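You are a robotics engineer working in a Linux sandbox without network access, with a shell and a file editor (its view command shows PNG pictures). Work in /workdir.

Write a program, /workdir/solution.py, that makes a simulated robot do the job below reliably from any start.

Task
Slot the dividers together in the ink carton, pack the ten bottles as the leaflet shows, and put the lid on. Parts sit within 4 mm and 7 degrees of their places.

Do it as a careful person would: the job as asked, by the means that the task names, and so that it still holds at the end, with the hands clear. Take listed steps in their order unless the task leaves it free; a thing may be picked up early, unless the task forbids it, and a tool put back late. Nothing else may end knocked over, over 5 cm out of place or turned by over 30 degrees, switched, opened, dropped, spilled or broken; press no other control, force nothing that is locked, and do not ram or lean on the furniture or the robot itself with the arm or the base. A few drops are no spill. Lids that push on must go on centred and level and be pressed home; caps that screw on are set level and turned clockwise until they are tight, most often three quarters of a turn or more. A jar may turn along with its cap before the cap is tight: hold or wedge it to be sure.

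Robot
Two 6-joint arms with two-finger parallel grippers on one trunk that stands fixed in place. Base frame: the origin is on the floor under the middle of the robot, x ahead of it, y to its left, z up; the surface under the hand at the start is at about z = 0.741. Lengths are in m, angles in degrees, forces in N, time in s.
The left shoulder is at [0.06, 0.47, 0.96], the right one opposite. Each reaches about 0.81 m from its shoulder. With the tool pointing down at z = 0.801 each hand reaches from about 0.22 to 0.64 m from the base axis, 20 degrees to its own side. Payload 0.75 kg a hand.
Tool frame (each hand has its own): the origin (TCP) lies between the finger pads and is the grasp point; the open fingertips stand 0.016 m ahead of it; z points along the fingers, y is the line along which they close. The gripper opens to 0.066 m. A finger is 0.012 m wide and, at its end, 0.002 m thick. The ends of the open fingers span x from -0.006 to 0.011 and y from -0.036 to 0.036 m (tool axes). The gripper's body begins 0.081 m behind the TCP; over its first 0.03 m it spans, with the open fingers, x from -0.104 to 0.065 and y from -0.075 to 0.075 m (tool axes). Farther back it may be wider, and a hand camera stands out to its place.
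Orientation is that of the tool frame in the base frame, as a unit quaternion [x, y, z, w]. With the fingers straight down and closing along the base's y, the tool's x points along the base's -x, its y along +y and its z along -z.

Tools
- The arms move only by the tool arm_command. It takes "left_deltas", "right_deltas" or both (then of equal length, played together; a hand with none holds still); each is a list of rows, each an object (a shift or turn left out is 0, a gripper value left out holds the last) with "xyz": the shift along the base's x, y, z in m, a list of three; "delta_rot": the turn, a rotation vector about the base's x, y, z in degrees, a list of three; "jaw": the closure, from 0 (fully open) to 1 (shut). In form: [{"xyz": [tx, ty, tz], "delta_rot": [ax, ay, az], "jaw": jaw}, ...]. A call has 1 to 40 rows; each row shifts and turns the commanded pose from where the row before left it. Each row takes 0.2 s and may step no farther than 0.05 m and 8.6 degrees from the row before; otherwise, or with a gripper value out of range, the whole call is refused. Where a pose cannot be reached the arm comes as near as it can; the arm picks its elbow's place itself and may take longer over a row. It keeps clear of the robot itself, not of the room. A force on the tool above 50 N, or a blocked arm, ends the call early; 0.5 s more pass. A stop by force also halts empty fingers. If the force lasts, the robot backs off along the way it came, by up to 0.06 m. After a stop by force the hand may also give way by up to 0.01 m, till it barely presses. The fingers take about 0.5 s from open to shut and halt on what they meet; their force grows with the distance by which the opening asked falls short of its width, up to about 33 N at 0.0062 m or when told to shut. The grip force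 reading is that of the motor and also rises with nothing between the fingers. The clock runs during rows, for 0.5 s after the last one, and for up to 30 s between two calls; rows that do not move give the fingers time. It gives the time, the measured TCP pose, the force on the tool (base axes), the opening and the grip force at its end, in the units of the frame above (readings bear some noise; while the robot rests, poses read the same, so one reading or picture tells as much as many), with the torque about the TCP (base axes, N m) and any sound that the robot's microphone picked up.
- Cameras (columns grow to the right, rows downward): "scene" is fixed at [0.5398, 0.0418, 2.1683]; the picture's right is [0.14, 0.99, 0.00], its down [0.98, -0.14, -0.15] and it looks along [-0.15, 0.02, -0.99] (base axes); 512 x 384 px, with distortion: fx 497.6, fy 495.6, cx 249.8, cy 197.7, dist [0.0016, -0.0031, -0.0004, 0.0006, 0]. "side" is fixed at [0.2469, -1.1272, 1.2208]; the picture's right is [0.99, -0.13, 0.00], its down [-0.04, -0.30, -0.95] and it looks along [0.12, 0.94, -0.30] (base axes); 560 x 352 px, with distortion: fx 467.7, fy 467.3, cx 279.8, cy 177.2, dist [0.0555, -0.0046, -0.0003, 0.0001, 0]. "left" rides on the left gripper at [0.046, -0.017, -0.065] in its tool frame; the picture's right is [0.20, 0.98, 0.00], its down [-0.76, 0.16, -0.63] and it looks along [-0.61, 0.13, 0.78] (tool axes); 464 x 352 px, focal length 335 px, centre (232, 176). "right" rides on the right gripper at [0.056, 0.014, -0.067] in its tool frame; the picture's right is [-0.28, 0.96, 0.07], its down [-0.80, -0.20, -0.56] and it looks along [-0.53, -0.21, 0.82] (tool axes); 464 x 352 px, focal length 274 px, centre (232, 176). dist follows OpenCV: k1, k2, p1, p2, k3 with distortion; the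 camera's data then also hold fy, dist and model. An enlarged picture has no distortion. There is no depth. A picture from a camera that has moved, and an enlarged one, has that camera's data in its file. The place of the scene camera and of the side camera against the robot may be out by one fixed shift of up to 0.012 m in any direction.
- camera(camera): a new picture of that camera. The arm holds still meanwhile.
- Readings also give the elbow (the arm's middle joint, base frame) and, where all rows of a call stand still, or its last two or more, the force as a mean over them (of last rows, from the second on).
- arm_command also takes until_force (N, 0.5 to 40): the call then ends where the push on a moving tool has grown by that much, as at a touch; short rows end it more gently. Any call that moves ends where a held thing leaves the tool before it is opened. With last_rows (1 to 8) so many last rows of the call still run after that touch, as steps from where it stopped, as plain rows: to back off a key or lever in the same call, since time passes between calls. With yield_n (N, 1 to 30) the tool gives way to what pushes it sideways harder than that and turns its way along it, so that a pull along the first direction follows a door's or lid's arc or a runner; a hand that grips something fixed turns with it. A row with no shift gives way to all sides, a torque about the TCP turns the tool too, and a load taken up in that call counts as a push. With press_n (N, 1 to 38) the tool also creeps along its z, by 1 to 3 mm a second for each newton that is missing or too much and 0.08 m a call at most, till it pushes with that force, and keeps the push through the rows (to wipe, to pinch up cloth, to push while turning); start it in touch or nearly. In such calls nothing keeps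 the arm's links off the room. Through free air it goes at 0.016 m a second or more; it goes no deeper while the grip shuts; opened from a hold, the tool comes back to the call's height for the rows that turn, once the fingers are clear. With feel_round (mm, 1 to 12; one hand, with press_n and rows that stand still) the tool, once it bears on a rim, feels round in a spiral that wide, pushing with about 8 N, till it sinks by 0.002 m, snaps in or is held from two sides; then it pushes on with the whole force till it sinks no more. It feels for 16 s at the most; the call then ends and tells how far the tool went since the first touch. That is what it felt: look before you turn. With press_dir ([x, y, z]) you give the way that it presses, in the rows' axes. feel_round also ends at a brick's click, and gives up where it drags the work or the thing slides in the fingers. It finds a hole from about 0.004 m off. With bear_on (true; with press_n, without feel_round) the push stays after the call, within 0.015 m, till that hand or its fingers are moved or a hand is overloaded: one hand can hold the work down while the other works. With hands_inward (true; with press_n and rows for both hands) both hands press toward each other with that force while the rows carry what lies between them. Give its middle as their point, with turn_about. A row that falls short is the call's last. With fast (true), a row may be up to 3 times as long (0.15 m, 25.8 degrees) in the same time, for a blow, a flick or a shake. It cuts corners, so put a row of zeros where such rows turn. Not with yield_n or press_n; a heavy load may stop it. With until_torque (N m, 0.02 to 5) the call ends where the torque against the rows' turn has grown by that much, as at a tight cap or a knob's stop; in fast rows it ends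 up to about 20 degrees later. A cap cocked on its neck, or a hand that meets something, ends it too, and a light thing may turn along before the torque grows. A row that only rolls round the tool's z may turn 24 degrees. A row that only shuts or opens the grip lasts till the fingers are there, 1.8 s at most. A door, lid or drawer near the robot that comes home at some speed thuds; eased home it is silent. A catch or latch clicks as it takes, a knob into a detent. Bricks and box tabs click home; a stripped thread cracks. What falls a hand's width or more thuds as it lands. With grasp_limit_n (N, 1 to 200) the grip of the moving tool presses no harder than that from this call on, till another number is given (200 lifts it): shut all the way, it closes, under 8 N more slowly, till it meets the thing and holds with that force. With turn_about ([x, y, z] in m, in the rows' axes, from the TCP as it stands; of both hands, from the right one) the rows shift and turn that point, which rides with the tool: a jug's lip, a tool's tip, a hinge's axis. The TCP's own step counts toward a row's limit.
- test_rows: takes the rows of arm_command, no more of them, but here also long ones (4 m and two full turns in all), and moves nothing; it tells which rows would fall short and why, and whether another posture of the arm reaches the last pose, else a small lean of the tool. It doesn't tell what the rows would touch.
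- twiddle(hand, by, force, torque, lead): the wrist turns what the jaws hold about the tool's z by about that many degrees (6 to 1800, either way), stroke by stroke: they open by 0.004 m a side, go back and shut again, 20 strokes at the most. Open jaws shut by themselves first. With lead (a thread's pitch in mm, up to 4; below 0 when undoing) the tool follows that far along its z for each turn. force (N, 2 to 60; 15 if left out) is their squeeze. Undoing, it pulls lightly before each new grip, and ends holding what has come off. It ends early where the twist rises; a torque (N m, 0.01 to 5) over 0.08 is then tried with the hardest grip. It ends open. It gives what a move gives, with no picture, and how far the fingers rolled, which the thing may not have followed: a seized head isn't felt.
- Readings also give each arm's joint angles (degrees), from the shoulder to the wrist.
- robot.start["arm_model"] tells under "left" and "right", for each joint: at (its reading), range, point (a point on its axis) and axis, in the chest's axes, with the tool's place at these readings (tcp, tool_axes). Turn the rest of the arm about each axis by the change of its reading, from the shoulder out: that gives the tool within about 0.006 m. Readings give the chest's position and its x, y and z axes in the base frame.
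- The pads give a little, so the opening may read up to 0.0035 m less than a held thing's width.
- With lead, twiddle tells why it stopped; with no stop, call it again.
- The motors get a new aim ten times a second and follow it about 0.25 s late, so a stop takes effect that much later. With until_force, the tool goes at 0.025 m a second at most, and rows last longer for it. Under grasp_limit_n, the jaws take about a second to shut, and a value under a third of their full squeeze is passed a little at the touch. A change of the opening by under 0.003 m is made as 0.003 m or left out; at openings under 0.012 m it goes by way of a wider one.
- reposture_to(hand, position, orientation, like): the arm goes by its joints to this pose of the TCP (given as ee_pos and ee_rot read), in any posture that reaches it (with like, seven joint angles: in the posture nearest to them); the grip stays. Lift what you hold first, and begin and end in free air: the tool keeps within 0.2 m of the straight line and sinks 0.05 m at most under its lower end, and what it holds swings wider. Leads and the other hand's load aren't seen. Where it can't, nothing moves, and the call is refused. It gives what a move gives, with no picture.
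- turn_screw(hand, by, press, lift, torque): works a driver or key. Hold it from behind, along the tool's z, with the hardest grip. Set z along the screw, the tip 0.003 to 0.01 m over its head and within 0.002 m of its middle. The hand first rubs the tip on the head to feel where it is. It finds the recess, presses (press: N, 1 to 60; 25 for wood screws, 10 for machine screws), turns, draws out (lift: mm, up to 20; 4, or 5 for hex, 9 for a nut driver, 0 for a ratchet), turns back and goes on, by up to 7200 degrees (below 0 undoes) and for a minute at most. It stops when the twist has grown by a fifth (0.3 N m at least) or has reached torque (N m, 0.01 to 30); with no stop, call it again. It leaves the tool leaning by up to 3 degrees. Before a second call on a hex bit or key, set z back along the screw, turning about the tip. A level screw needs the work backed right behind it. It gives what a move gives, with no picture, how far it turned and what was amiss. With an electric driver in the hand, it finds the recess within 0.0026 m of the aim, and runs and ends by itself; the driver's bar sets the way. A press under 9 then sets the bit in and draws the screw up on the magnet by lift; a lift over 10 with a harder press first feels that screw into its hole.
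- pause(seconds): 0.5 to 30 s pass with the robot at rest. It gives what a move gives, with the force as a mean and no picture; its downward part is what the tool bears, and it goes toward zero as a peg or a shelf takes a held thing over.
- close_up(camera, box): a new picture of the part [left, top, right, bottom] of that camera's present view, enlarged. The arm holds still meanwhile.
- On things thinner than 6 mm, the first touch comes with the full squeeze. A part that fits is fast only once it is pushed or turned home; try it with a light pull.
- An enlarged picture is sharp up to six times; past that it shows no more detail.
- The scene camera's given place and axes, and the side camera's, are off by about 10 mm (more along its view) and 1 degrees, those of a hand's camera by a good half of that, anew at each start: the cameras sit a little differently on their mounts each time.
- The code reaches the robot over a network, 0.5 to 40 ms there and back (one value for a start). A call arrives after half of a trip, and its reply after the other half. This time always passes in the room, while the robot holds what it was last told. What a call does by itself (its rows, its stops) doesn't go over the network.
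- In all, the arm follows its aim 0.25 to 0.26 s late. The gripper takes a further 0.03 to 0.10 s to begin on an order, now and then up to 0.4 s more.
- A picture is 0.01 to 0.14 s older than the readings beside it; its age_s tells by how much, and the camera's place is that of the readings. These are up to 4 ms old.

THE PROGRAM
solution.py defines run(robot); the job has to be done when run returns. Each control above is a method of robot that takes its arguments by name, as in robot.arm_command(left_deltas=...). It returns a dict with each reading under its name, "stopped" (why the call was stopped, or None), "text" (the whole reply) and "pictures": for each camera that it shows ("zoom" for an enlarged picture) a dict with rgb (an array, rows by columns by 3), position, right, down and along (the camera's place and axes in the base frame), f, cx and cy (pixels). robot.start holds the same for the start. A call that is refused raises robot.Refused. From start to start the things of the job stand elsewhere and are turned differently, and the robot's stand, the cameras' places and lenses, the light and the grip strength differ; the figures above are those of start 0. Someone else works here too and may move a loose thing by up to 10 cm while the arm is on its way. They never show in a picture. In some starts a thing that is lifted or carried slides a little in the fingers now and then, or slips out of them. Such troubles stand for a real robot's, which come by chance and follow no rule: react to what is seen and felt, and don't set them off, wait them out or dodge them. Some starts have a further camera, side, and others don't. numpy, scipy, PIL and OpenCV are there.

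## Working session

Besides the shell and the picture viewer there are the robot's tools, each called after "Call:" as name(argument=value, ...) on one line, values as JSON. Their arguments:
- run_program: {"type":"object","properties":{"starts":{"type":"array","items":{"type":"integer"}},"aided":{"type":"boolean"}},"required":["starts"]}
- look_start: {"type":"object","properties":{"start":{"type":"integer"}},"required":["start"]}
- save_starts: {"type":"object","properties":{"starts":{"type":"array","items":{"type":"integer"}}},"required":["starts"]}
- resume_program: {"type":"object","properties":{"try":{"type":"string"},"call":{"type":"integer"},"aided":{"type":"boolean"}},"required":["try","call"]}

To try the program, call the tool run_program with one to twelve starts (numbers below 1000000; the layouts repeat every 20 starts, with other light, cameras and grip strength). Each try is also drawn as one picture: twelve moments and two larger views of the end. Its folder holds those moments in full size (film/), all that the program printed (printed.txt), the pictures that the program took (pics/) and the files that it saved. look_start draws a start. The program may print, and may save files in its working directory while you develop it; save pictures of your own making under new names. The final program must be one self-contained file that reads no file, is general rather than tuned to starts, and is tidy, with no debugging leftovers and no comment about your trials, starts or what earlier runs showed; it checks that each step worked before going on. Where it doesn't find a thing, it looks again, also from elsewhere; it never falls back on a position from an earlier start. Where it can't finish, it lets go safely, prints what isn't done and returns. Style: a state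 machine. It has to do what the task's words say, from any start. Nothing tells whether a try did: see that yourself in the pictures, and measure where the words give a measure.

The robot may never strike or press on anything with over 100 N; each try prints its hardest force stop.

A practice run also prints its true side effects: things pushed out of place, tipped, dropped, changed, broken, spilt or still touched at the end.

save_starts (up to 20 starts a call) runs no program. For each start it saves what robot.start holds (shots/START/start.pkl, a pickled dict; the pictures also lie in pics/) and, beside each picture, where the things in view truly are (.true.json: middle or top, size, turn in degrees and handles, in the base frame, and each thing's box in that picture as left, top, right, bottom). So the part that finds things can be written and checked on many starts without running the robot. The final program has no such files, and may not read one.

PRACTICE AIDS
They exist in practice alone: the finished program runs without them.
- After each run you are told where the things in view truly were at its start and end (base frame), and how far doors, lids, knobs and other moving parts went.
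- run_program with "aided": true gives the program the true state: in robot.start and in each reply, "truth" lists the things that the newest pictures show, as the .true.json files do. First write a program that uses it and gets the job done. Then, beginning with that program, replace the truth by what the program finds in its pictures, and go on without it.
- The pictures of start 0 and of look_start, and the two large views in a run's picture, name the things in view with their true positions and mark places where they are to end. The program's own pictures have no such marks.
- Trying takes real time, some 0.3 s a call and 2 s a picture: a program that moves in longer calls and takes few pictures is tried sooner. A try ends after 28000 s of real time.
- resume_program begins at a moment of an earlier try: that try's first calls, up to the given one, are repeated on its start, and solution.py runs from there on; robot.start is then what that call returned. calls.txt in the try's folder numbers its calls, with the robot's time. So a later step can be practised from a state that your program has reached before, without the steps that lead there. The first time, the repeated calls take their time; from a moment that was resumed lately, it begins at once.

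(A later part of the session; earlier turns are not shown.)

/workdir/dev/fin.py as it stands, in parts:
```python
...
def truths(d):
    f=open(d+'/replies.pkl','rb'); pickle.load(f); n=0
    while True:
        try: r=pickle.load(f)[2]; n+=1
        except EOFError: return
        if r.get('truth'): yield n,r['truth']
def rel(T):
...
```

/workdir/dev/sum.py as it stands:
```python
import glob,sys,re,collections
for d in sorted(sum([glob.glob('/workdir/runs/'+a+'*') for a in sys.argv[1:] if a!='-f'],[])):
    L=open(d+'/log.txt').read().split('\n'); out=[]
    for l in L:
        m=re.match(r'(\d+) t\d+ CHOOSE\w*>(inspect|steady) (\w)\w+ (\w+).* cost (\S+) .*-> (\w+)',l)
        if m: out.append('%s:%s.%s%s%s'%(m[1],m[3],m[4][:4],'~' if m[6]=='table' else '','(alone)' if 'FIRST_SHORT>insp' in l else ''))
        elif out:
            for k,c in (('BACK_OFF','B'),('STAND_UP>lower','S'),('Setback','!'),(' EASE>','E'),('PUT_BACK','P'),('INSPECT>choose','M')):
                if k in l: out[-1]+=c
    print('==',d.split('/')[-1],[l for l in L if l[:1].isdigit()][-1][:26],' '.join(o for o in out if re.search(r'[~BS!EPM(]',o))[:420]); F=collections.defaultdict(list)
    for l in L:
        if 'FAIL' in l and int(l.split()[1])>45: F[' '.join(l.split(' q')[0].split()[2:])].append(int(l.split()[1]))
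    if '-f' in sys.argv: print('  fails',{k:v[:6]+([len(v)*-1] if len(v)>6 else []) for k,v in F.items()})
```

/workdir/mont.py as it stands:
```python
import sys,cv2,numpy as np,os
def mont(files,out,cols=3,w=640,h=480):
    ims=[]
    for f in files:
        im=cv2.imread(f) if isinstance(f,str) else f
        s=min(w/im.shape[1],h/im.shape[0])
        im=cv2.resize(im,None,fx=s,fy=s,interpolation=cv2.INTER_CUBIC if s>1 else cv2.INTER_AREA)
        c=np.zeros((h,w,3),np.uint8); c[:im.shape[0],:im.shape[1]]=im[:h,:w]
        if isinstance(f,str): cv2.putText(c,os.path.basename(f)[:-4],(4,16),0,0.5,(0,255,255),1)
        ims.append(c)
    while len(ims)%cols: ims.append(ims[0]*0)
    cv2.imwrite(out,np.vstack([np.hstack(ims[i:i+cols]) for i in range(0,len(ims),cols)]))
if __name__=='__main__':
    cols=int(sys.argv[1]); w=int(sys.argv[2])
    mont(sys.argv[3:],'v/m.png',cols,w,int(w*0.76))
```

Call:
run_program(starts=[402,403,404,405,406,407,409,410,412,413,519,511], aided=true)

```text
start 402: the program ran to its end; ended at 885 s after 612 calls; force stops 0; side effects: none; picture: runs/032_start402/film.png
truly, at the start (base frame, m): ink carton middle [0.409, 0.069, 0.774], turned -111.0 degrees; long divider middle [0.37, 0.396, 0.779], turned 113.0 degrees; short divider middle [0.238, 0.34, 0.779], turned 112.0 degrees; short divider middle [0.271, 0.354, 0.779], turned 113.0 degrees; short divider middle [0.304, 0.368, 0.779], turned 113.0 degrees; short divider middle [0.337, 0.382, 0.779], turned 113.0 degrees; ink bottle middle [0.412, -0.17, 0.785], turned -10.0 degrees; ink bottle middle [0.475, -0.305, 0.785], turned -176.0 degrees; ink bottle middle [0.267, -0.402, 0.785], turned 58.0 degrees; ink bottle middle [0.252, -0.115,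 0.785], turned -37.0 degrees; ink bottle middle [0.249, 0.149, 0.785], turned 111.0 degrees; ink bottle middle [0.349, -0.146, 0.785], turned 51.0 degrees; ink bottle middle [0.494, -0.051, 0.785], turned 115.0 degrees; ink bottle middle [0.3, 0.047, 0.785], turned 96.0 degrees; ink bottle middle [0.291, -0.258, 0.785], turned 119.0 degrees; ink bottle middle [0.221, 0.032, 0.785], turned -168.0 degrees
truly, at the end (base frame, m): ink carton middle [0.332, -0.003, 0.774], turned 29.0 degrees; long divider middle [0.332, -0.003, 0.775], turned -151.0 degrees; short divider middle [0.313, -0.014, 0.775], turned 119.0 degrees; short divider middle [0.351, 0.007, 0.775], turned 119.0 degrees; short divider middle [0.275, -0.035, 0.775], turned 120.0 degrees; short divider middle [0.39, 0.029, 0.775], turned 120.0 degrees; ink bottle middle [0.399, 0.058, 0.789], turned 40.0 degrees; ink bottle middle [0.359, 0.038, 0.789], turned -127.0 degrees; ink bottle middle [0.344, -0.022, 0.789], turned 68.0 degrees; ink bottle middle [0.303, -0.043, 0.789], turned -17.0 degrees; ink bottle middle [0.268, -0.065, 0.789], turned 141.0 degrees; ink bottle middle [0.381, -0.001, 0.789], turned 80.0 degrees; ink bottle middle [0.42, 0.022, 0.789], turned 155.0 degrees; ink bottle middle [0.322, 0.017, 0.789], turned 146.0 degrees; ink bottle middle [0.244, -0.026, 0.789], turned 148.0 degrees; ink bottle middle [0.283, -0.005, 0.789], turned 173.0 degrees
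610 The carton is packed and its lid is on.
packed 16 cpu 73

start 403: the program ran to its end; ended at 832 s after 586 calls; force stops 0; side effects: none; picture: runs/032_start403/film.png
truly, at the start (base frame, m): ink carton middle [0.377, -0.018, 0.764], turned -6.0 degrees; long divider middle [0.379, 0.218, 0.769], turned 83.0 degrees; short divider middle [0.241, 0.236, 0.769], turned 83.0 degrees; short divider middle [0.276, 0.231, 0.769], turned -96.0 degrees; short divider middle [0.31, 0.227, 0.769], turned 83.0 degrees; short divider middle [0.345, 0.222, 0.769], turned 83.0 degrees; ink bottle middle [0.259, -0.138, 0.775], turned -127.0 degrees; ink bottle middle [0.375, -0.141, 0.775], turned 167.0 degrees; ink bottle middle [0.362, -0.435, 0.775], turned 126.0 degrees; ink bottle middle [0.281, 0.083, 0.775], turned -115.0 degrees; ink bottle middle [0.405, -0.251, 0.775], turned 135.0 degrees; ink bottle middle [0.528, -0.253, 0.775], turned 90.0 degrees; ink bottle middle [0.311, -0.424, 0.775], turned -48.0 degrees; ink bottle middle [0.249, -0.311, 0.775], turned 18.0 degrees; ink bottle middle [0.325, -0.187, 0.775], turned -143.0 degrees; ink bottle middle [0.461, -0.105, 0.775], turned -97.0 degrees
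truly, at the end (base frame, m): ink carton middle [0.325, -0.001, 0.764], turned 30.0 degrees; long divider middle [0.324, -0.001, 0.765], turned -151.0 degrees; short divider middle [0.306, -0.011, 0.765], turned 120.0 degrees; short divider middle [0.343, 0.009, 0.765], turned -60.0 degrees; short divider middle [0.269, -0.032, 0.765], turned 118.0 degrees; short divider middle [0.38, 0.03, 0.765], turned 120.0 degrees; ink bottle middle [0.387, 0.06, 0.779], turned -76.0 degrees; ink bottle middle [0.352, 0.039, 0.779], turned -173.0 degrees; ink bottle middle [0.314, 0.018, 0.779], turned -174.0 degrees; ink bottle middle [0.261, -0.062, 0.779], turned -165.0 degrees; ink bottle middle [0.299, -0.04, 0.779], turned 175.0 degrees; ink bottle middle [0.41, 0.023, 0.779], turned 139.0 degrees; ink bottle middle [0.373, 0.002, 0.779], turned 3.0 degrees; ink bottle middle [0.336, -0.02, 0.779], turned 39.0 degrees; ink bottle middle [0.241, -0.022, 0.779], turned -122.0 degrees; ink bottle middle [0.278, -0.002, 0.779], turned -76.0 degrees
539 Setback: the lid is not where it should be.
584 The carton is packed and its lid is on.
packed 16 cpu 79

start 404: the program ran to its end; ended at 812 s after 609 calls; force stops 0; side effects: none; picture: runs/032_start404/film.png
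truly, at the start (base frame, m): ink carton middle [0.466, 0.138, 0.761], turned 83.0 degrees; long divider middle [0.372, 0.425, 0.765], turned -98.0 degrees; short divider middle [0.237, 0.447, 0.765], turned -99.0 degrees; short divider middle [0.271, 0.441, 0.765], turned 81.0 degrees; short divider middle [0.304, 0.436, 0.765], turned 81.0 degrees; short divider middle [0.338, 0.431, 0.765], turned 81.0 degrees; ink bottle middle [0.285, 0.203, 0.771], turned 129.0 degrees; ink bottle middle [0.589, -0.183, 0.771], turned 160.0 degrees; ink bottle middle [0.425, -0.05, 0.771], turned 33.0 degrees; ink bottle middle [0.491, -0.237, 0.771], turned -37.0 degrees; ink bottle middle [0.505, -0.186, 0.771], turned 60.0 degrees; ink bottle middle [0.327, 0.089, 0.771], turned -109.0 degrees; ink bottle middle [0.404, -0.371, 0.771], turned 117.0 degrees; ink bottle middle [0.378, -0.204, 0.771], turned 103.0 degrees; ink bottle middle [0.319, -0.038, 0.771], turned -171.0 degrees; ink bottle middle [0.527, -0.047, 0.771], turned 86.0 degrees
truly, at the end (base frame, m): ink carton middle [0.343, 0.007, 0.761], turned -150.0 degrees; long divider middle [0.342, 0.007, 0.762], turned 30.0 degrees; short divider middle [0.324, -0.004, 0.762], turned 122.0 degrees; short divider middle [0.36, 0.017, 0.762], turned -60.0 degrees; short divider middle [0.288, -0.024, 0.762], turned 121.0 degrees; short divider middle [0.396, 0.038, 0.762], turned 120.0 degrees; ink bottle middle [0.403, 0.067, 0.775], turned 148.0 degrees; ink bottle middle [0.368, 0.044, 0.775], turned -160.0 degrees; ink bottle middle [0.332, 0.026, 0.775], turned 53.0 degrees; ink bottle middle [0.297, 0.004, 0.775], turned 2.0 degrees; ink bottle middle [0.317, -0.032, 0.775], turned 100.0 degrees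; ink bottle middle [0.425, 0.029, 0.775], turned -70.0 degrees; ink bottle middle [0.387, 0.009, 0.775], turned 146.0 degrees; ink bottle middle [0.353, -0.011, 0.775], turned 131.0 degrees; ink bottle middle [0.26, -0.017, 0.775], turned -172.0 degrees; ink bottle middle [0.28, -0.052, 0.775], turned 115.0 degrees
607 The carton is packed and its lid is on.
packed 16 cpu 59

start 405: the program ran to its end; ended at 950 s after 675 calls; force stops 0; side effects: none; picture: runs/032_start405/film.png
truly, at the start (base frame, m): ink carton middle [0.508, 0.197, 0.763], turned -3.0 degrees; long divider middle [0.458, 0.456, 0.768], turned 64.0 degrees; short divider middle [0.331, 0.517, 0.768], turned -116.0 degrees; short divider middle [0.363, 0.502, 0.768], turned 64.0 degrees; short divider middle [0.395, 0.487, 0.768], turned 64.0 degrees; short divider middle [0.427, 0.471, 0.768], turned 64.0 degrees; ink bottle middle [0.461, -0.198, 0.774], turned 30.0 degrees; ink bottle middle [0.634, 0.015, 0.774], turned -45.0 degrees; ink bottle middle [0.667, -0.182, 0.774], turned -175.0 degrees; ink bottle middle [0.451, -0.346, 0.774], turned -56.0 degrees; ink bottle middle [0.345, 0.164, 0.774], turned -137.0 degrees; ink bottle middle [0.66, -0.05, 0.774], turned 163.0 degrees; ink bottle middle [0.457, 0.029, 0.774], turned -50.0 degrees; ink bottle middle [0.372, -0.172, 0.774], turned 91.0 degrees; ink bottle middle [0.375, -0.009, 0.774], turned 94.0 degrees; ink bottle middle [0.362, -0.226, 0.774], turned -152.0 degrees
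truly, at the end (base frame, m): ink carton middle [0.444, 0.13, 0.763], turned 30.0 degrees; long divider middle [0.444, 0.13, 0.764], turned 31.0 degrees; short divider middle [0.463, 0.141, 0.764], turned 122.0 degrees; short divider middle [0.426, 0.119, 0.764], turned -59.0 degrees; short divider middle [0.388, 0.097, 0.764], turned -59.0 degrees; short divider middle [0.5, 0.164, 0.764], turned -60.0 degrees; ink bottle middle [0.507, 0.191, 0.777], turned 80.0 degrees; ink bottle middle [0.494, 0.133, 0.777], turned -135.0 degrees; ink bottle middle [0.455, 0.11, 0.777], turned -116.0 degrees; ink bottle middle [0.381, 0.069, 0.777], turned 34.0 degrees; ink bottle middle [0.396, 0.127, 0.777], turned -108.0 degrees; ink bottle middle [0.472, 0.171, 0.777], turned 172.0 degrees; ink bottle middle [0.529, 0.156, 0.777], turned -20.0 degrees; ink bottle middle [0.433, 0.149, 0.777], turned 1.0 degrees; ink bottle middle [0.419, 0.089, 0.777], turned 143.0 degrees; ink bottle middle [0.359, 0.107, 0.777], turned 7.0 degrees
673 The carton is packed and its lid is on.
packed 16 cpu 69

start 406: the program ran to its end; ended at 853 s after 612 calls; force stops 0; side effects: none; picture: runs/032_start406/film.png
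truly, at the start (base frame, m): ink carton middle [0.437, 0.095, 0.766], turned 130.0 degrees; long divider middle [0.469, 0.339, 0.771], turned 100.0 degrees; short divider middle [0.338, 0.315, 0.771], turned 100.0 degrees; short divider middle [0.371, 0.321, 0.771], turned 100.0 degrees; short divider middle [0.404, 0.327, 0.771], turned 100.0 degrees; short divider middle [0.437, 0.333, 0.771], turned 100.0 degrees; ink bottle middle [0.39, -0.395, 0.776], turned 27.0 degrees; ink bottle middle [0.568, 0.079, 0.776], turned 12.0 degrees; ink bottle middle [0.598, -0.14, 0.776], turned 155.0 degrees; ink bottle middle [0.303, -0.357, 0.776], turned -35.0 degrees; ink bottle middle [0.643, -0.043, 0.776], turned -110.0 degrees; ink bottle middle [0.365, -0.141, 0.776], turned 174.0 degrees; ink bottle middle [0.416, -0.279, 0.776], turned 171.0 degrees; ink bottle middle [0.573, -0.343, 0.776], turned -89.0 degrees; ink bottle middle [0.537, -0.136, 0.776], turned -166.0 degrees; ink bottle middle [0.526, -0.057, 0.776], turned -144.0 degrees
truly, at the end (base frame, m): ink carton middle [0.338, 0.049, 0.766], turned 89.0 degrees; long divider middle [0.338, 0.049, 0.767], turned 88.0 degrees; short divider middle [0.338, 0.029, 0.767], turned 177.0 degrees; short divider middle [0.339, 0.069, 0.767], turned 178.0 degrees; short divider middle [0.337, -0.012, 0.767], turned 178.0 degrees; short divider middle [0.34, 0.11, 0.767], turned 178.0 degrees; ink bottle middle [0.361, 0.09, 0.78], turned -43.0 degrees; ink bottle middle [0.362, 0.13, 0.78], turned 4.0 degrees; ink bottle middle [0.319, 0.051, 0.78], turned 164.0 degrees; ink bottle middle [0.318, 0.01, 0.78], turned -18.0 degrees; ink bottle middle [0.316, -0.031, 0.78], turned -20.0 degrees; ink bottle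 middle [0.322, 0.131, 0.78], turned 83.0 degrees; ink bottle middle [0.32, 0.091, 0.78], turned 150.0 degrees; ink bottle middle [0.361, 0.049, 0.78], turned -59.0 degrees; ink bottle middle [0.359, 0.009, 0.78], turned -156.0 degrees; ink bottle middle [0.358, -0.033, 0.78], turned -135.0 degrees
443 Setback: the right arm stopped: stopped in row 4 (right hand): the held thing left the tool; the commanded pose is now the measured one.
610 The carton is packed and its lid is on.
packed 16 cpu 55

start 407: the program ran to its end; ended at 816 s after 578 calls; force stops 0; side effects: none; picture: runs/032_start407/film.png
truly, at the start (base frame, m): ink carton middle [0.384, 0.141, 0.779], turned -176.0 degrees; long divider middle [0.392, 0.364, 0.784], turned 95.0 degrees; short divider middle [0.253, 0.353, 0.784], turned -85.0 degrees; short divider middle [0.288, 0.356, 0.784], turned 95.0 degrees; short divider middle [0.323, 0.359, 0.784], turned 95.0 degrees; short divider middle [0.358, 0.361, 0.784], turned 95.0 degrees; ink bottle middle [0.601, -0.27, 0.79], turned 102.0 degrees; ink bottle middle [0.472, 0.0, 0.79], turned -147.0 degrees; ink bottle middle [0.472, 0.065, 0.79], turned -117.0 degrees; ink bottle middle [0.321, -0.075, 0.79], turned 113.0 degrees; ink bottle middle [0.453, -0.174, 0.79], turned -71.0 degrees; ink bottle middle [0.42, -0.086, 0.79], turned -148.0 degrees; ink bottle middle [0.448, -0.339, 0.79], turned -113.0 degrees; ink bottle middle [0.426, -0.46, 0.79], turned -124.0 degrees; ink bottle middle [0.33, -0.295, 0.79], turned -139.0 degrees; ink bottle middle [0.573, -0.164, 0.79], turned -62.0 degrees
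truly, at the end (base frame, m): ink carton middle [0.323, 0.043, 0.779], turned 91.0 degrees; long divider middle [0.324, 0.042, 0.78], turned 90.0 degrees; short divider middle [0.324, 0.021, 0.78], turned 1.0 degrees; short divider middle [0.323, 0.064, 0.78], turned -179.0 degrees; short divider middle [0.324, -0.021, 0.78], turned -179.0 degrees; short divider middle [0.323, 0.107, 0.78], turned -177.0 degrees; ink bottle middle [0.301, 0.128, 0.793], turned 122.0 degrees; ink bottle middle [0.345, 0.128, 0.793], turned -146.0 degrees; ink bottle middle [0.345, 0.043, 0.793], turned -126.0 degrees; ink bottle middle [0.303, 0.0, 0.793], turned 93.0 degrees; ink bottle middle [0.345, 0.001, 0.793], turned -58.0 degrees; ink bottle middle [0.304, 0.086, 0.793], turned -168.0 degrees; ink bottle middle [0.346, 0.087, 0.793], turned -143.0 degrees; ink bottle middle [0.303, 0.043, 0.793], turned -104.0 degrees; ink bottle middle [0.301, -0.043, 0.793], turned -129.0 degrees; ink bottle middle [0.347, -0.042, 0.793], turned -52.0 degrees
576 The carton is packed and its lid is on.
packed 16 cpu 72

start 409: the program ran to its end; ended at 888 s after 627 calls; force stops 0; side effects: none; picture: runs/032_start409/film.png
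truly, at the start (base frame, m): ink carton middle [0.401, 0.13, 0.767], turned -6.0 degrees; long divider middle [0.467, 0.289, 0.772], turned 78.0 degrees; short divider middle [0.333, 0.316, 0.772], turned 79.0 degrees; short divider middle [0.366, 0.309, 0.772], turned 79.0 degrees; short divider middle [0.4, 0.302, 0.772], turned 79.0 degrees; short divider middle [0.433, 0.295, 0.772], turned 79.0 degrees; ink bottle middle [0.318, -0.184, 0.777], turned 2.0 degrees; ink bottle middle [0.268, -0.272, 0.777], turned -175.0 degrees; ink bottle middle [0.551, 0.083, 0.777], turned 23.0 degrees; ink bottle middle [0.321, -0.054, 0.777], turned 152.0 degrees; ink bottle middle [0.486, -0.279, 0.777], turned 44.0 degrees; ink bottle middle [0.257, -0.14, 0.777], turned 68.0 degrees; ink bottle middle [0.427, -0.145, 0.777], turned -149.0 degrees; ink bottle middle [0.414, 0.017, 0.777], turned 34.0 degrees; ink bottle middle [0.259, -0.219, 0.777], turned 87.0 degrees; ink bottle middle [0.263, 0.018, 0.777], turned 5.0 degrees
truly, at the end (base frame, m): ink carton middle [0.311, 0.04, 0.767], turned -90.0 degrees; long divider middle [0.311, 0.04, 0.768], turned 90.0 degrees; short divider middle [0.31, 0.061, 0.768], turned 178.0 degrees; short divider middle [0.31, 0.02, 0.768], turned 180.0 degrees; short divider middle [0.31, -0.023, 0.768], turned -180.0 degrees; short divider middle [0.311, 0.103, 0.768], turned -179.0 degrees; ink bottle middle [0.291, 0.082, 0.781], turned -8.0 degrees; ink bottle middle [0.332, 0.082, 0.781], turned 115.0 degrees; ink bottle middle [0.291, 0.04, 0.781], turned 14.0 degrees; ink bottle middle [0.33, -0.043, 0.781], turned 152.0 degrees; ink bottle middle [0.333, -0.002, 0.781], turned 65.0 degrees; ink bottle middle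 [0.332, 0.125, 0.781], turned -168.0 degrees; ink bottle middle [0.29, 0.124, 0.781], turned -159.0 degrees; ink bottle middle [0.333, 0.041, 0.781], turned 35.0 degrees; ink bottle middle [0.29, -0.043, 0.781], turned 77.0 degrees; ink bottle middle [0.289, -0.003, 0.781], turned -25.0 degrees
625 The carton is packed and its lid is on.
packed 16 cpu 66

start 410: the program ran to its end; ended at 868 s after 611 calls; force stops 0; side effects: none; picture: runs/032_start410/film.png
truly, at the start (base frame, m): ink carton middle [0.504, 0.229, 0.762], turned 127.0 degrees; long divider middle [0.406, 0.444, 0.767], turned 95.0 degrees; short divider middle [0.268, 0.431, 0.767], turned 95.0 degrees; short divider middle [0.302, 0.434, 0.767], turned 95.0 degrees; short divider middle [0.337, 0.438, 0.767], turned 95.0 degrees; short divider middle [0.371, 0.441, 0.767], turned 95.0 degrees; ink bottle middle [0.339, 0.046, 0.773], turned -148.0 degrees; ink bottle middle [0.362, -0.138, 0.773], turned 91.0 degrees; ink bottle middle [0.406, -0.264, 0.773], turned -127.0 degrees; ink bottle middle [0.576, -0.01, 0.773], turned 153.0 degrees; ink bottle middle [0.415, 0.039, 0.773], turned -154.0 degrees; ink bottle middle [0.522, -0.321, 0.773], turned -117.0 degrees; ink bottle middle [0.439, -0.206, 0.773], turned -111.0 degrees; ink bottle middle [0.484, -0.103, 0.773], turned 149.0 degrees; ink bottle middle [0.495, 0.069, 0.773], turned -75.0 degrees; ink bottle middle [0.345, -0.01, 0.773], turned -62.0 degrees
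truly, at the end (base frame, m): ink carton middle [0.304, 0.04, 0.762], turned 91.0 degrees; long divider middle [0.304, 0.04, 0.763], turned 91.0 degrees; short divider middle [0.303, 0.061, 0.763], turned 0.0 degrees; short divider middle [0.304, 0.019, 0.763], turned -179.0 degrees; short divider middle [0.305, -0.024, 0.763], turned 180.0 degrees; short divider middle [0.302, 0.104, 0.763], turned -179.0 degrees; ink bottle middle [0.323, 0.125, 0.777], turned -137.0 degrees; ink bottle middle [0.325, 0.083, 0.777], turned 73.0 degrees; ink bottle middle [0.283, 0.04, 0.777], turned -117.0 degrees; ink bottle middle [0.283, -0.044, 0.777], turned -86.0 degrees; ink bottle middle [0.324, -0.001, 0.777], turned -143.0 degrees; ink bottle middle [0.283, 0.126, 0.777], turned -117.0 degrees; ink bottle middle [0.283, 0.082, 0.777], turned -110.0 degrees; ink bottle middle [0.325, 0.04, 0.777], turned 159.0 degrees; ink bottle middle [0.326, -0.044, 0.777], turned -73.0 degrees; ink bottle middle [0.283, -0.003, 0.777], turned -82.0 degrees
609 The carton is packed and its lid is on.
packed 16 cpu 70

start 412: the program ran to its end; ended at 883 s after 605 calls; force stops 0; side effects: none; picture: runs/032_start412/film.png
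truly, at the start (base frame, m): ink carton middle [0.49, 0.08, 0.765], turned -32.0 degrees; long divider middle [0.371, 0.301, 0.77], turned 65.0 degrees; short divider middle [0.247, 0.359, 0.77], turned 65.0 degrees; short divider middle [0.278, 0.344, 0.77], turned 65.0 degrees; short divider middle [0.309, 0.33, 0.77], turned 65.0 degrees; short divider middle [0.34, 0.315, 0.77], turned 65.0 degrees; ink bottle middle [0.3, -0.288, 0.775], turned 80.0 degrees; ink bottle middle [0.46, -0.174, 0.775], turned -135.0 degrees; ink bottle middle [0.283, -0.042, 0.775], turned -95.0 degrees; ink bottle middle [0.323, 0.007, 0.775], turned 53.0 degrees; ink bottle middle [0.384, -0.476, 0.775], turned 77.0 degrees; ink bottle middle [0.255, -0.207, 0.775], turned 105.0 degrees; ink bottle middle [0.376, -0.114, 0.775], turned 31.0 degrees; ink bottle middle [0.363, -0.343, 0.775], turned 85.0 degrees; ink bottle middle [0.567, -0.214, 0.775], turned 101.0 degrees; ink bottle middle [0.372, -0.18, 0.775], turned 90.0 degrees
truly, at the end (base frame, m): ink carton middle [0.339, 0.018, 0.765], turned 30.0 degrees; long divider middle [0.34, 0.018, 0.766], turned 30.0 degrees; short divider middle [0.322, 0.008, 0.766], turned -60.0 degrees; short divider middle [0.358, 0.029, 0.766], turned 121.0 degrees; short divider middle [0.285, -0.014, 0.766], turned 121.0 degrees; short divider middle [0.394, 0.05, 0.766], turned 121.0 degrees; ink bottle middle [0.364, 0.056, 0.779], turned -170.0 degrees; ink bottle middle [0.424, 0.042, 0.779], turned -85.0 degrees; ink bottle middle [0.329, 0.037, 0.779], turned -86.0 degrees; ink bottle middle [0.255, -0.006, 0.779], turned 54.0 degrees; ink bottle middle [0.278, -0.043, 0.779], turned 157.0 degrees; ink bottle middle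 [0.386, 0.022, 0.779], turned 155.0 degrees; ink bottle middle [0.401, 0.076, 0.779], turned 80.0 degrees; ink bottle middle [0.35, 0.001, 0.779], turned 146.0 degrees; ink bottle middle [0.292, 0.014, 0.779], turned 150.0 degrees; ink bottle middle [0.313, -0.02, 0.779], turned 130.0 degrees
603 The carton is packed and its lid is on.
packed 16 cpu 68

start 413: the program ran to its end; ended at 857 s after 594 calls; force stops 0; side effects: none; picture: runs/032_start413/film.png
truly, at the start (base frame, m): ink carton middle [0.392, 0.036, 0.78], turned -97.0 degrees; long divider middle [0.337, 0.302, 0.785], turned 78.0 degrees; short divider middle [0.197, 0.332, 0.785], turned 78.0 degrees; short divider middle [0.232, 0.325, 0.785], turned 78.0 degrees; short divider middle [0.267, 0.317, 0.785], turned 78.0 degrees; short divider middle [0.302, 0.31, 0.785], turned 78.0 degrees; ink bottle middle [0.351, -0.208, 0.791], turned 98.0 degrees; ink bottle middle [0.366, -0.4, 0.791], turned -11.0 degrees; ink bottle middle [0.54, -0.043, 0.791], turned -41.0 degrees; ink bottle middle [0.436, -0.159, 0.791], turned 4.0 degrees; ink bottle middle [0.463, -0.324, 0.791], turned 136.0 degrees; ink bottle middle [0.287, -0.267, 0.791], turned -45.0 degrees; ink bottle middle [0.407, -0.246, 0.791], turned -79.0 degrees; ink bottle middle [0.264, -0.008, 0.791], turned 32.0 degrees; ink bottle middle [0.455, -0.556, 0.791], turned 171.0 degrees; ink bottle middle [0.532, -0.204, 0.791], turned -142.0 degrees
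truly, at the end (base frame, m): ink carton middle [0.343, 0.023, 0.78], turned -150.0 degrees; long divider middle [0.344, 0.024, 0.781], turned -150.0 degrees; short divider middle [0.362, 0.035, 0.781], turned 120.0 degrees; short divider middle [0.325, 0.013, 0.781], turned 121.0 degrees; short divider middle [0.286, -0.01, 0.781], turned 120.0 degrees; short divider middle [0.4, 0.056, 0.781], turned 120.0 degrees; ink bottle middle [0.41, 0.085, 0.795], turned -32.0 degrees; ink bottle middle [0.393, 0.027, 0.795], turned 59.0 degrees; ink bottle middle [0.354, 0.006, 0.795], turned -11.0 degrees; ink bottle middle [0.317, -0.018, 0.795], turned 43.0 degrees; ink bottle middle [0.295, 0.021, 0.795], turned -174.0 degrees; ink bottle middle [0.371, 0.064, 0.795], turned -65.0 degrees; ink bottle middle [0.431, 0.048, 0.795], turned -90.0 degrees; ink bottle middle [0.333, 0.042, 0.795], turned 63.0 degrees; ink bottle middle [0.278, -0.04, 0.795], turned -110.0 degrees; ink bottle middle [0.257, -0.001, 0.795], turned -103.0 degrees
592 The carton is packed and its lid is on.
packed 16 cpu 60

start 519: the program ran to its end; ended at 929 s after 653 calls; force stops 0; side effects: none; picture: runs/032_start519/film.png
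truly, at the start (base frame, m): ink carton middle [0.547, 0.117, 0.766], turned 8.0 degrees; long divider middle [0.512, 0.364, 0.771], turned 77.0 degrees; short divider middle [0.377, 0.394, 0.771], turned 77.0 degrees; short divider middle [0.411, 0.387, 0.771], turned 77.0 degrees; short divider middle [0.444, 0.379, 0.771], turned 77.0 degrees; short divider middle [0.478, 0.372, 0.771], turned 76.0 degrees; ink bottle middle [0.555, -0.079, 0.776], turned 124.0 degrees; ink bottle middle [0.641, -0.075, 0.776], turned 69.0 degrees; ink bottle middle [0.388, 0.004, 0.776], turned -42.0 degrees; ink bottle middle [0.361, -0.382, 0.776], turned 7.0 degrees; ink bottle middle [0.57, -0.241, 0.776], turned -18.0 degrees; ink bottle middle [0.405, -0.233, 0.776], turned -13.0 degrees; ink bottle middle [0.631, -0.365, 0.776], turned -171.0 degrees; ink bottle middle [0.419, -0.106, 0.776], turned 54.0 degrees; ink bottle middle [0.517, -0.143, 0.776], turned -163.0 degrees; ink bottle middle [0.504, -0.23, 0.776], turned -112.0 degrees
truly, at the end (base frame, m): ink carton middle [0.392, 0.148, 0.766], turned -89.0 degrees; long divider middle [0.392, 0.148, 0.767], turned 91.0 degrees; short divider middle [0.392, 0.127, 0.767], turned -179.0 degrees; short divider middle [0.391, 0.169, 0.767], turned -179.0 degrees; short divider middle [0.393, 0.085, 0.767], turned 2.0 degrees; short divider middle [0.391, 0.211, 0.767], turned -179.0 degrees; ink bottle middle [0.37, 0.189, 0.78], turned 75.0 degrees; ink bottle middle [0.369, 0.231, 0.78], turned 69.0 degrees; ink bottle middle [0.413, 0.147, 0.78], turned -32.0 degrees; ink bottle middle [0.416, 0.065, 0.78], turned 137.0 degrees; ink bottle middle [0.415, 0.108, 0.78], turned 62.0 degrees; ink bottle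 middle [0.412, 0.232, 0.78], turned 107.0 degrees; ink bottle middle [0.412, 0.189, 0.78], turned -60.0 degrees; ink bottle middle [0.37, 0.148, 0.78], turned 164.0 degrees; ink bottle middle [0.369, 0.103, 0.78], turned -132.0 degrees; ink bottle middle [0.372, 0.063, 0.78], turned -80.0 degrees
651 The carton is packed and its lid is on.
packed 16 cpu 58

start 511: the program ran to its end; ended at 923 s after 643 calls; force stops 0; side effects: none; picture: runs/032_start511/film.png
truly, at the start (base frame, m): ink carton middle [0.485, 0.207, 0.768], turned 53.0 degrees; long divider middle [0.349, 0.41, 0.772], turned 91.0 degrees; short divider middle [0.215, 0.408, 0.772], turned 91.0 degrees; short divider middle [0.249, 0.409, 0.772], turned 91.0 degrees; short divider middle [0.282, 0.409, 0.772], turned 91.0 degrees; short divider middle [0.316, 0.41, 0.772], turned 91.0 degrees; ink bottle middle [0.565, -0.346, 0.778], turned 44.0 degrees; ink bottle middle [0.347, 0.176, 0.778], turned 80.0 degrees; ink bottle middle [0.526, -0.206, 0.778], turned 177.0 degrees; ink bottle middle [0.29, -0.018, 0.778], turned 8.0 degrees; ink bottle middle [0.305, -0.307, 0.778], turned 54.0 degrees; ink bottle middle [0.359, -0.185, 0.778], turned 135.0 degrees; ink bottle middle [0.302, -0.098, 0.778], turned 38.0 degrees; ink bottle middle [0.299, 0.039, 0.778], turned -4.0 degrees; ink bottle middle [0.44, -0.127, 0.778], turned -129.0 degrees; ink bottle middle [0.294, 0.164, 0.778], turned -175.0 degrees
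truly, at the end (base frame, m): ink carton middle [0.353, 0.025, 0.768], turned 29.0 degrees; long divider middle [0.353, 0.025, 0.769], turned 29.0 degrees; short divider middle [0.335, 0.014, 0.769], turned -61.0 degrees; short divider middle [0.371, 0.034, 0.769], turned 121.0 degrees; short divider middle [0.299, -0.005, 0.769], turned 119.0 degrees; short divider middle [0.407, 0.055, 0.769], turned 119.0 degrees; ink bottle middle [0.4, 0.029, 0.782], turned 102.0 degrees; ink bottle middle [0.436, 0.047, 0.782], turned 110.0 degrees; ink bottle middle [0.343, 0.043, 0.782], turned -134.0 degrees; ink bottle middle [0.328, -0.013, 0.782], turned 17.0 degrees; ink bottle middle [0.271, 0.004, 0.782], turned 83.0 degrees; ink bottle middle [0.38, 0.064, 0.782], turned 114.0 degrees; ink bottle middle [0.416, 0.082, 0.782], turned 86.0 degrees; ink bottle middle [0.364, 0.006, 0.782], turned -35.0 degrees; ink bottle middle [0.307, 0.021, 0.782], turned -110.0 degrees; ink bottle middle [0.29, -0.033, 0.782], turned 134.0 degrees
641 The carton is packed and its lid is on.
packed 16 cpu 76
```

```bash
cd /workdir/dev && export OMP_NUM_THREADS=1; cp -r ../src ../src_032; python3 sum.py 032; cat fin.py; python3 fin.py 032; cd ..; python3 mont.py 4 480 $(for d in runs/032_*; do ls $d/pics/*zoom.png | sort -V | tail -2 | head -1; done)
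```

```text
== 032_start402 610 t885 FINISH>report  42:l.blac~ 63:r.blue~ 84:l.cart~
== 032_start403 584 t832 FINISH>report  44:l.cart~ 63:l.longSS 242:r.blueB 533:l.lid!
== 032_start404 607 t812 FINISH>report  41:r.blue~ 64:l.cart~
== 032_start405 673 t950 FINISH>report  42:l.cart~ 272:r.blue~ 325:l.blue~ 373:r.blue~ 422:r.blac~ 474:l.blac~
== 032_start406 610 t853 FINISH>report  42:l.cart~ 433:r.red! 455:r.redE 524:r.red~
== 032_start407 576 t816 FINISH>report  43:r.blue~ 65:l.cart~
== 032_start409 625 t888 FINISH>report  49:r.blue~ 71:r.blue~ 93:l.cart~
== 032_start410 609 t868 FINISH>report  43:r.red~ 64:l.blue~ 85:l.cart~
== 032_start412 603 t883 FINISH>report  43:l.blue~ 65:r.blac~ 86:l.cart~ 109:l.longS
== 032_start413 592 t857 FINISH>report  43:l.blac~ 65:r.cart~
== 032_start511 641 t923 FINISH>report  49:r.red~ 71:l.blac~ 92:l.cart~ 123:l.longS
== 032_start519 651 t929 FINISH>report  42:l.cart~ 236:r.blue~ 293:r.blue~ 346:r.blue~ 396:l.blue~
"""fin.py RUN...: true final offsets in the carton"""
import sys,glob,pickle,numpy as np
def truths(d):
    f=open(d+'/replies.pkl','rb'); pickle.load(f); n=0
    while True:
        try: r=pickle.load(f)[2]; n+=1
        except EOFError: return
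        if r.get('truth'): yield n,r['truth']
def rel(T):
    c=[u for u in T if 'carton' in u['name']]
    if not c: return []
    c=c[0]; a=np.radians(c['yaw']); R=np.array([[np.cos(a),np.sin(a)],[-np.sin(a),np.cos(a)]]); out=[]
    if c['size'][0]<c['size'][1]: R=R[::-1]*[[1],[-1]]
    s=max(c['size'][:2])/.22
    for u in T:
        p=R@np.subtract(u['centre'],c['centre'])[:2]*1000
        if u is c or abs(p[0])>110 or abs(p[1])>45 or u['centre'][2]-c['centre'][2]>.03: continue
        if 'bottle' in u['name']: e=(p[0]-43.35*s*round(p[0]/43.35/s),abs(p[1])-21.8*s); y=0
        elif 'short' in u['name']: e=(p[0]-43.35*s*(np.floor(p[0]/43.35/s)+.5),p[1]); y=(u['yaw']-c['yaw']+45)%90-45
        else: e=p; y=(u['yaw']-c['yaw']+45)%90-45
        out.append((u['name'],p,np.hypot(*e),y,u['tilt']))
    return out
if __name__=='__main__':
  for d in sorted(sum([glob.glob('/workdir/runs/'+a+'*') for a in sys.argv[1:]],[])):
    best=[]
    for n,T in truths(d):
        o=rel(T)
        if len(o)>=len(best): best=o
    f=lambda k:[x for x in sorted(best,key=lambda x:x[1][0]) if k in x[0]]
    print(d[-3:],len(best),'bottles max %.1f'%max([x[2] for x in f('bottle')]+[0]),'tilt',max([x[4] for x in best]+[0]),'long',['%.1f/%.0f'%x[2:4] for x in f('long')],'short',' '.join('%.1f/%.0f'%x[2:4] for x in f('short')))
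402 15 bottles max 2.5 tilt 0 long ['0.0/0'] short 0.9/1 0.4/0 0.8/0 0.1/1
403 15 bottles max 3.2 tilt 0 long ['1.0/-1'] short 1.2/-2 0.8/0 0.9/0 1.2/0
404 15 bottles max 2.8 tilt 0 long ['1.0/0'] short 1.3/0 1.2/0 1.1/2 0.8/1
405 15 bottles max 1.8 tilt 0 long ['0.0/1'] short 0.6/1 0.8/1 0.3/2 1.5/0
406 15 bottles max 3.2 tilt 1 long ['0.0/-1'] short 0.5/-1 0.6/-2 0.8/-1 1.0/-1
407 15 bottles max 3.4 tilt 1 long ['1.4/-1'] short 0.4/0 0.8/0 0.6/0 1.2/2
409 15 bottles max 2.3 tilt 1 long ['0.0/0'] short 0.0/1 1.0/-2 1.4/0 1.0/0
410 15 bottles max 2.4 tilt 2 long ['0.0/0'] short 0.5/-1 0.4/0 0.7/-1 1.0/0
412 15 bottles max 2.3 tilt 1 long ['1.0/0'] short 0.7/1 1.3/0 1.0/1 0.7/1
413 15 bottles max 2.2 tilt 1 long ['1.4/0'] short 0.1/0 1.0/0 1.4/1 0.1/0
511 15 bottles max 2.3 tilt 0 long ['0.0/0'] short 0.1/0 1.0/0 1.0/2 0.1/0
519 15 bottles max 3.5 tilt 1 long ['0.0/0'] short 0.3/0 0.6/0 0.4/0 0.3/1
```

View /workdir/v/m.png

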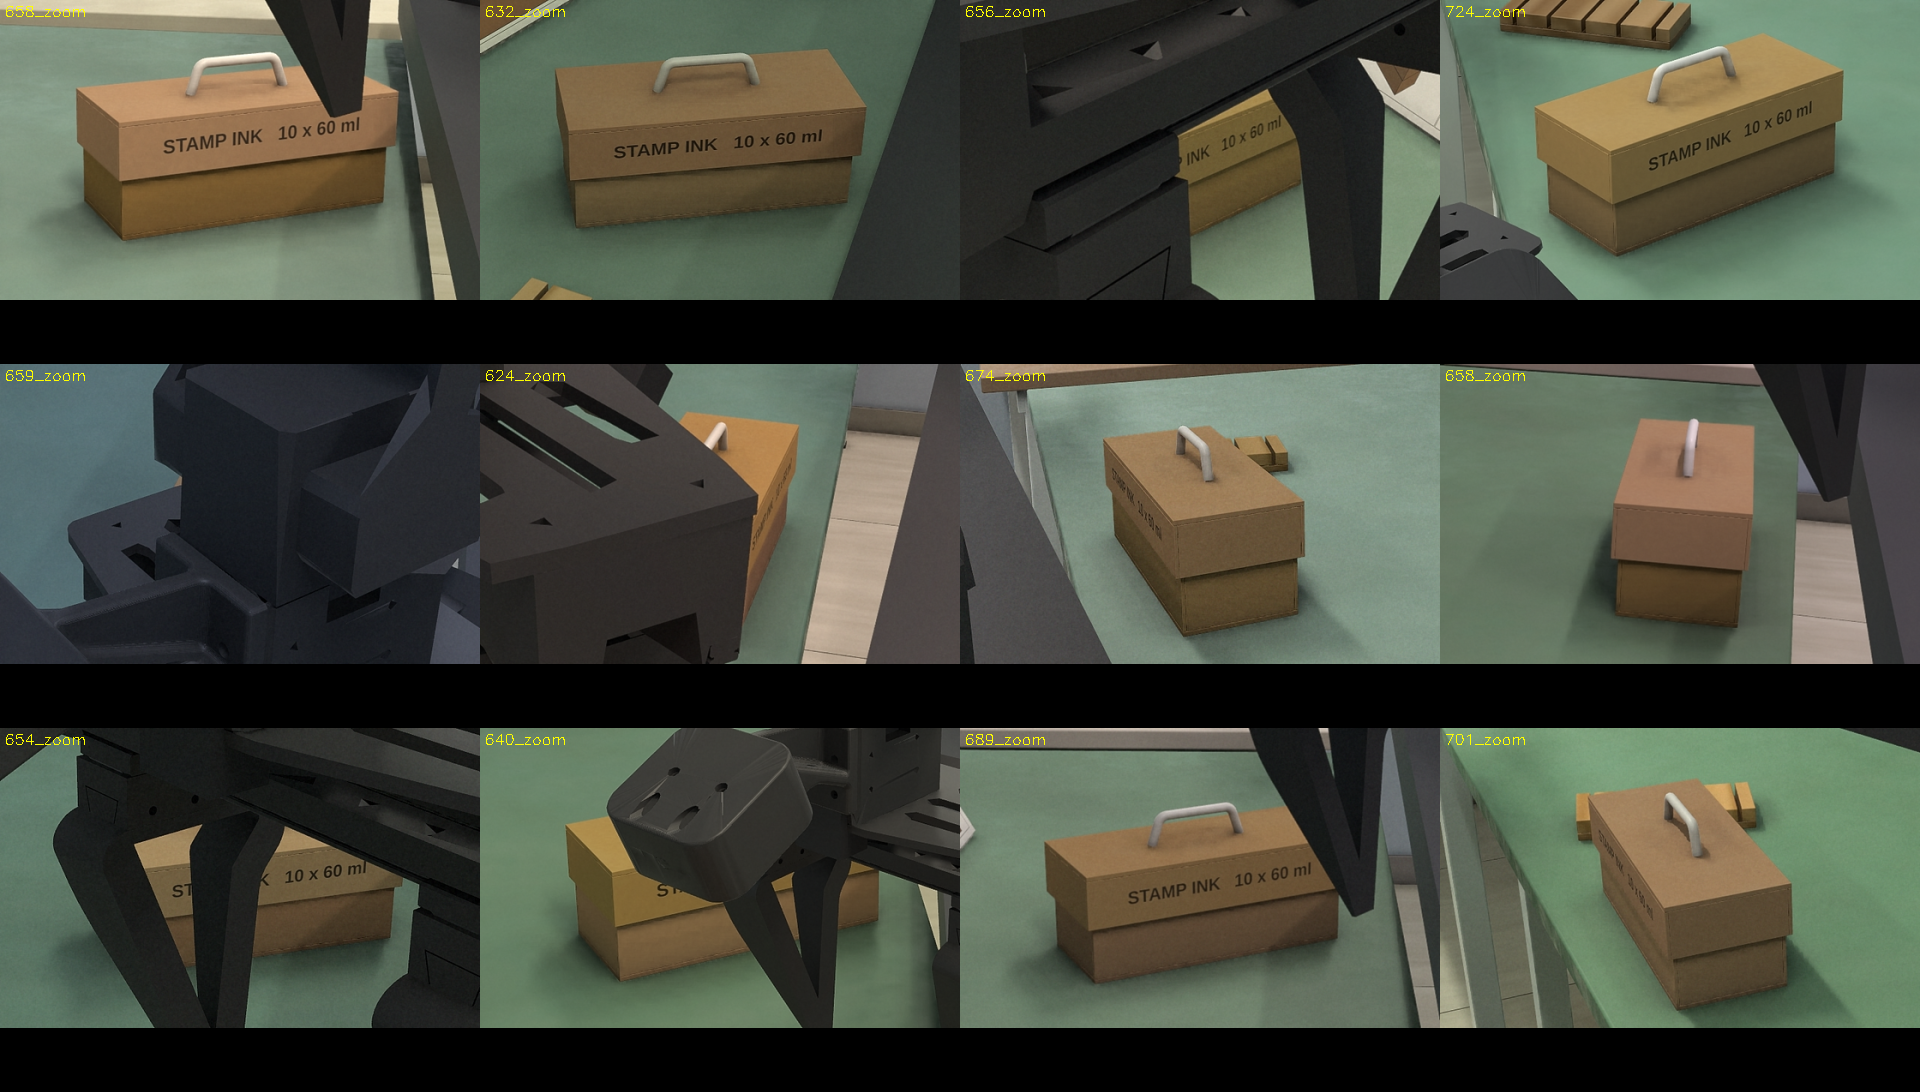

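```bash
cd /workdir/dev && export OMP_NUM_THREADS=1; cat > bot.py <<'E'
"""bot.py RUN...: bottle offsets at release (true, est) and at the end"""
from fin import *
import re
allr=[];allf=[]
for d in sorted(sum([glob.glob('/workdir/runs/'+a+'*') for a in sys.argv[1:]],[])):
    hist={}
    for n,T in truths(d):
        c=[u for u in T if 'carton' in u['name']]
        if not c: continue
        s=max(c[0]['size'][:2])/.22
        for name,p,e,y,t in rel(T):
            if 'bottle' in name:
                k=(round(p[0]/43.35/s),int(np.sign(p[1]))); hist.setdefault(k,[]).append((n,p-np.multiply(k,[43.35*s,21.8*s])))
    log=open(d+'/log.txt').read(); out=[]
    ver=[(int(m[1]),np.array(m[2].split(),float)) for m in re.finditer(r'(\d+) t\d+ VERIFY>choose est \[(.*?)\] true',log)][-10:]
    for k,h in sorted(hist.items(),key=lambda kv:kv[1][0][0]):
        v=[x for x in ver if x[0]>h[0][0]]
        if not v: continue
        v=v[0]; r=[e for n,e in h if n<=v[0]][-1]; f=np.mean([e for n,e in h[-6:]],axis=0); allr.append(r); allf.append(f)
        out.append('%.1f/%.1f>%.1f'%(np.hypot(*v[1][:2]),np.hypot(*r),np.hypot(*f)))
    print(d[-3:],' '.join(out))
for a in (allr,allf): a=np.array(a); print('rms',a.std(axis=0).round(2),'pct',np.percentile(np.hypot(*a.T),[50,90,97,100]).round(1))
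E
python3 bot.py 032; python3 low.py 032
```

```text
402 0.1/1.6>1.6 0.9/1.3>1.3 0.8/0.9>0.9 1.2/0.4>0.4 0.4/1.9>1.0 0.7/1.3>1.3 1.0/1.7>0.4 1.2/1.4>1.4 1.0/1.0>0.4 0.8/3.5>2.4
403 0.8/0.9>0.2 0.9/1.6>1.4 0.5/1.8>0.7 0.3/2.4>0.3 1.0/0.6>0.5 1.0/1.0>0.5 1.1/1.2>1.9 0.5/1.1>1.0 1.6/2.1>3.2 0.4/0.8>0.8
404 0.9/1.0>1.8 1.4/1.9>1.9 0.9/0.7>2.2 1.7/1.8>2.8 0.4/0.5>0.9 0.7/0.5>0.5 0.4/1.5>0.7 0.6/0.3>0.3 0.5/0.4>0.4 0.4/0.2>1.5
405 1.4/0.5>1.8 1.4/2.3>1.7 0.1/1.7>1.6 0.5/3.2>1.4 1.1/1.3>1.1 1.4/0.4>0.2 0.1/0.9>1.7 0.7/0.7>0.5 1.1/1.7>1.7 0.6/3.0>1.8
406 0.4/1.1>2.1 1.5/2.3>3.2 0.9/1.1>2.0 1.1/0.8>1.7 0.8/1.9>2.4 0.9/2.7>2.3 0.9/1.3>1.7 1.0/2.6>2.1 0.8/0.9>0.9 1.3/2.8>1.6
407 0.6/1.6>2.3 0.4/1.4>1.2 0.9/1.6>3.4 0.4/2.7>2.3 0.5/0.9>0.6 0.5/2.1>1.6 1.9/2.1>0.7 0.6/1.3>0.9 0.4/1.5>1.0 1.5/2.3>1.9
409 0.7/0.9>1.1 0.1/0.9>0.1 0.8/2.3>1.1 0.3/1.3>0.1 0.7/0.9>1.3 0.0/2.3>1.1 1.0/1.4>0.9 1.5/2.0>1.4 1.5/1.1>2.3 0.2/1.1>0.9
410 1.2/0.2>0.8 0.9/2.4>2.4 0.4/2.3>1.0 0.7/1.9>0.5 0.7/0.8>0.5 0.5/1.4>0.5 1.6/2.2>2.3 0.6/0.9>0.5 0.7/0.4>0.9 0.2/2.1>1.6
412 1.1/1.8>1.8 1.3/1.7>2.3 0.5/1.3>1.3 0.9/1.5>1.5 0.1/0.9>0.9 0.9/1.4>1.4 0.9/0.3>1.3 0.6/1.3>1.3 1.2/1.9>0.8 1.2/0.3>1.4
413 0.4/1.2>0.9 0.7/2.3>2.2 0.7/1.2>1.5 0.6/1.5>1.0 0.2/0.1>1.1 1.0/1.1>2.1 0.1/1.4>1.4 0.3/0.1>1.0 0.2/0.8>1.4 0.8/0.1>0.1
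511 0.2/0.4>0.9 0.8/0.0>1.4 1.0/2.1>2.2 0.6/1.4>1.4 0.9/0.1>0.1 0.4/1.3>1.3 1.7/2.1>2.1 0.4/1.0>1.0 1.7/1.0>1.0 0.8/0.8>0.8
519 0.1/1.3>0.7 0.4/0.7>1.0 0.7/0.8>1.6 0.9/1.0>0.8 0.6/0.9>1.4 1.0/1.4>0.9 1.6/2.9>3.5 0.8/2.7>2.1 0.4/0.4>0.4 0.4/3.0>1.6
rms [1.01 1.1 ] pct [1.3 2.3 3.  3.5]
rms [0.96 1.11] pct [1.3 2.3 3.  3.5]
bottle 120
mean [[0.1 0.5 0.5 0.5 0.4 0.3 0.3 0.4 0.5]
 [0.  0.  0.1 0.1 0.1 0.1 0.1 0.  0. ]]
sd [[0.9 1.1 1.  0.9 0.8 0.8 0.9 1.1 1.1]
 [0.7 0.8 0.8 0.8 0.9 0.9 0.9 0.9 0.9]]
short 48
mean [[-0.2  0.1 -0.1 -0.1 -0.  -0.   0.  -0.3 -0.3]
 [-0.1 -0.2 -0.2 -0.2 -0.3 -0.1  0.   0.1  0.1]]
sd [[0.6 1.1 0.7 0.6 0.7 0.7 0.7 0.6 0.7]
 [0.6 0.9 0.8 0.7 0.7 0.7 0.7 0.7 0.7]]
```

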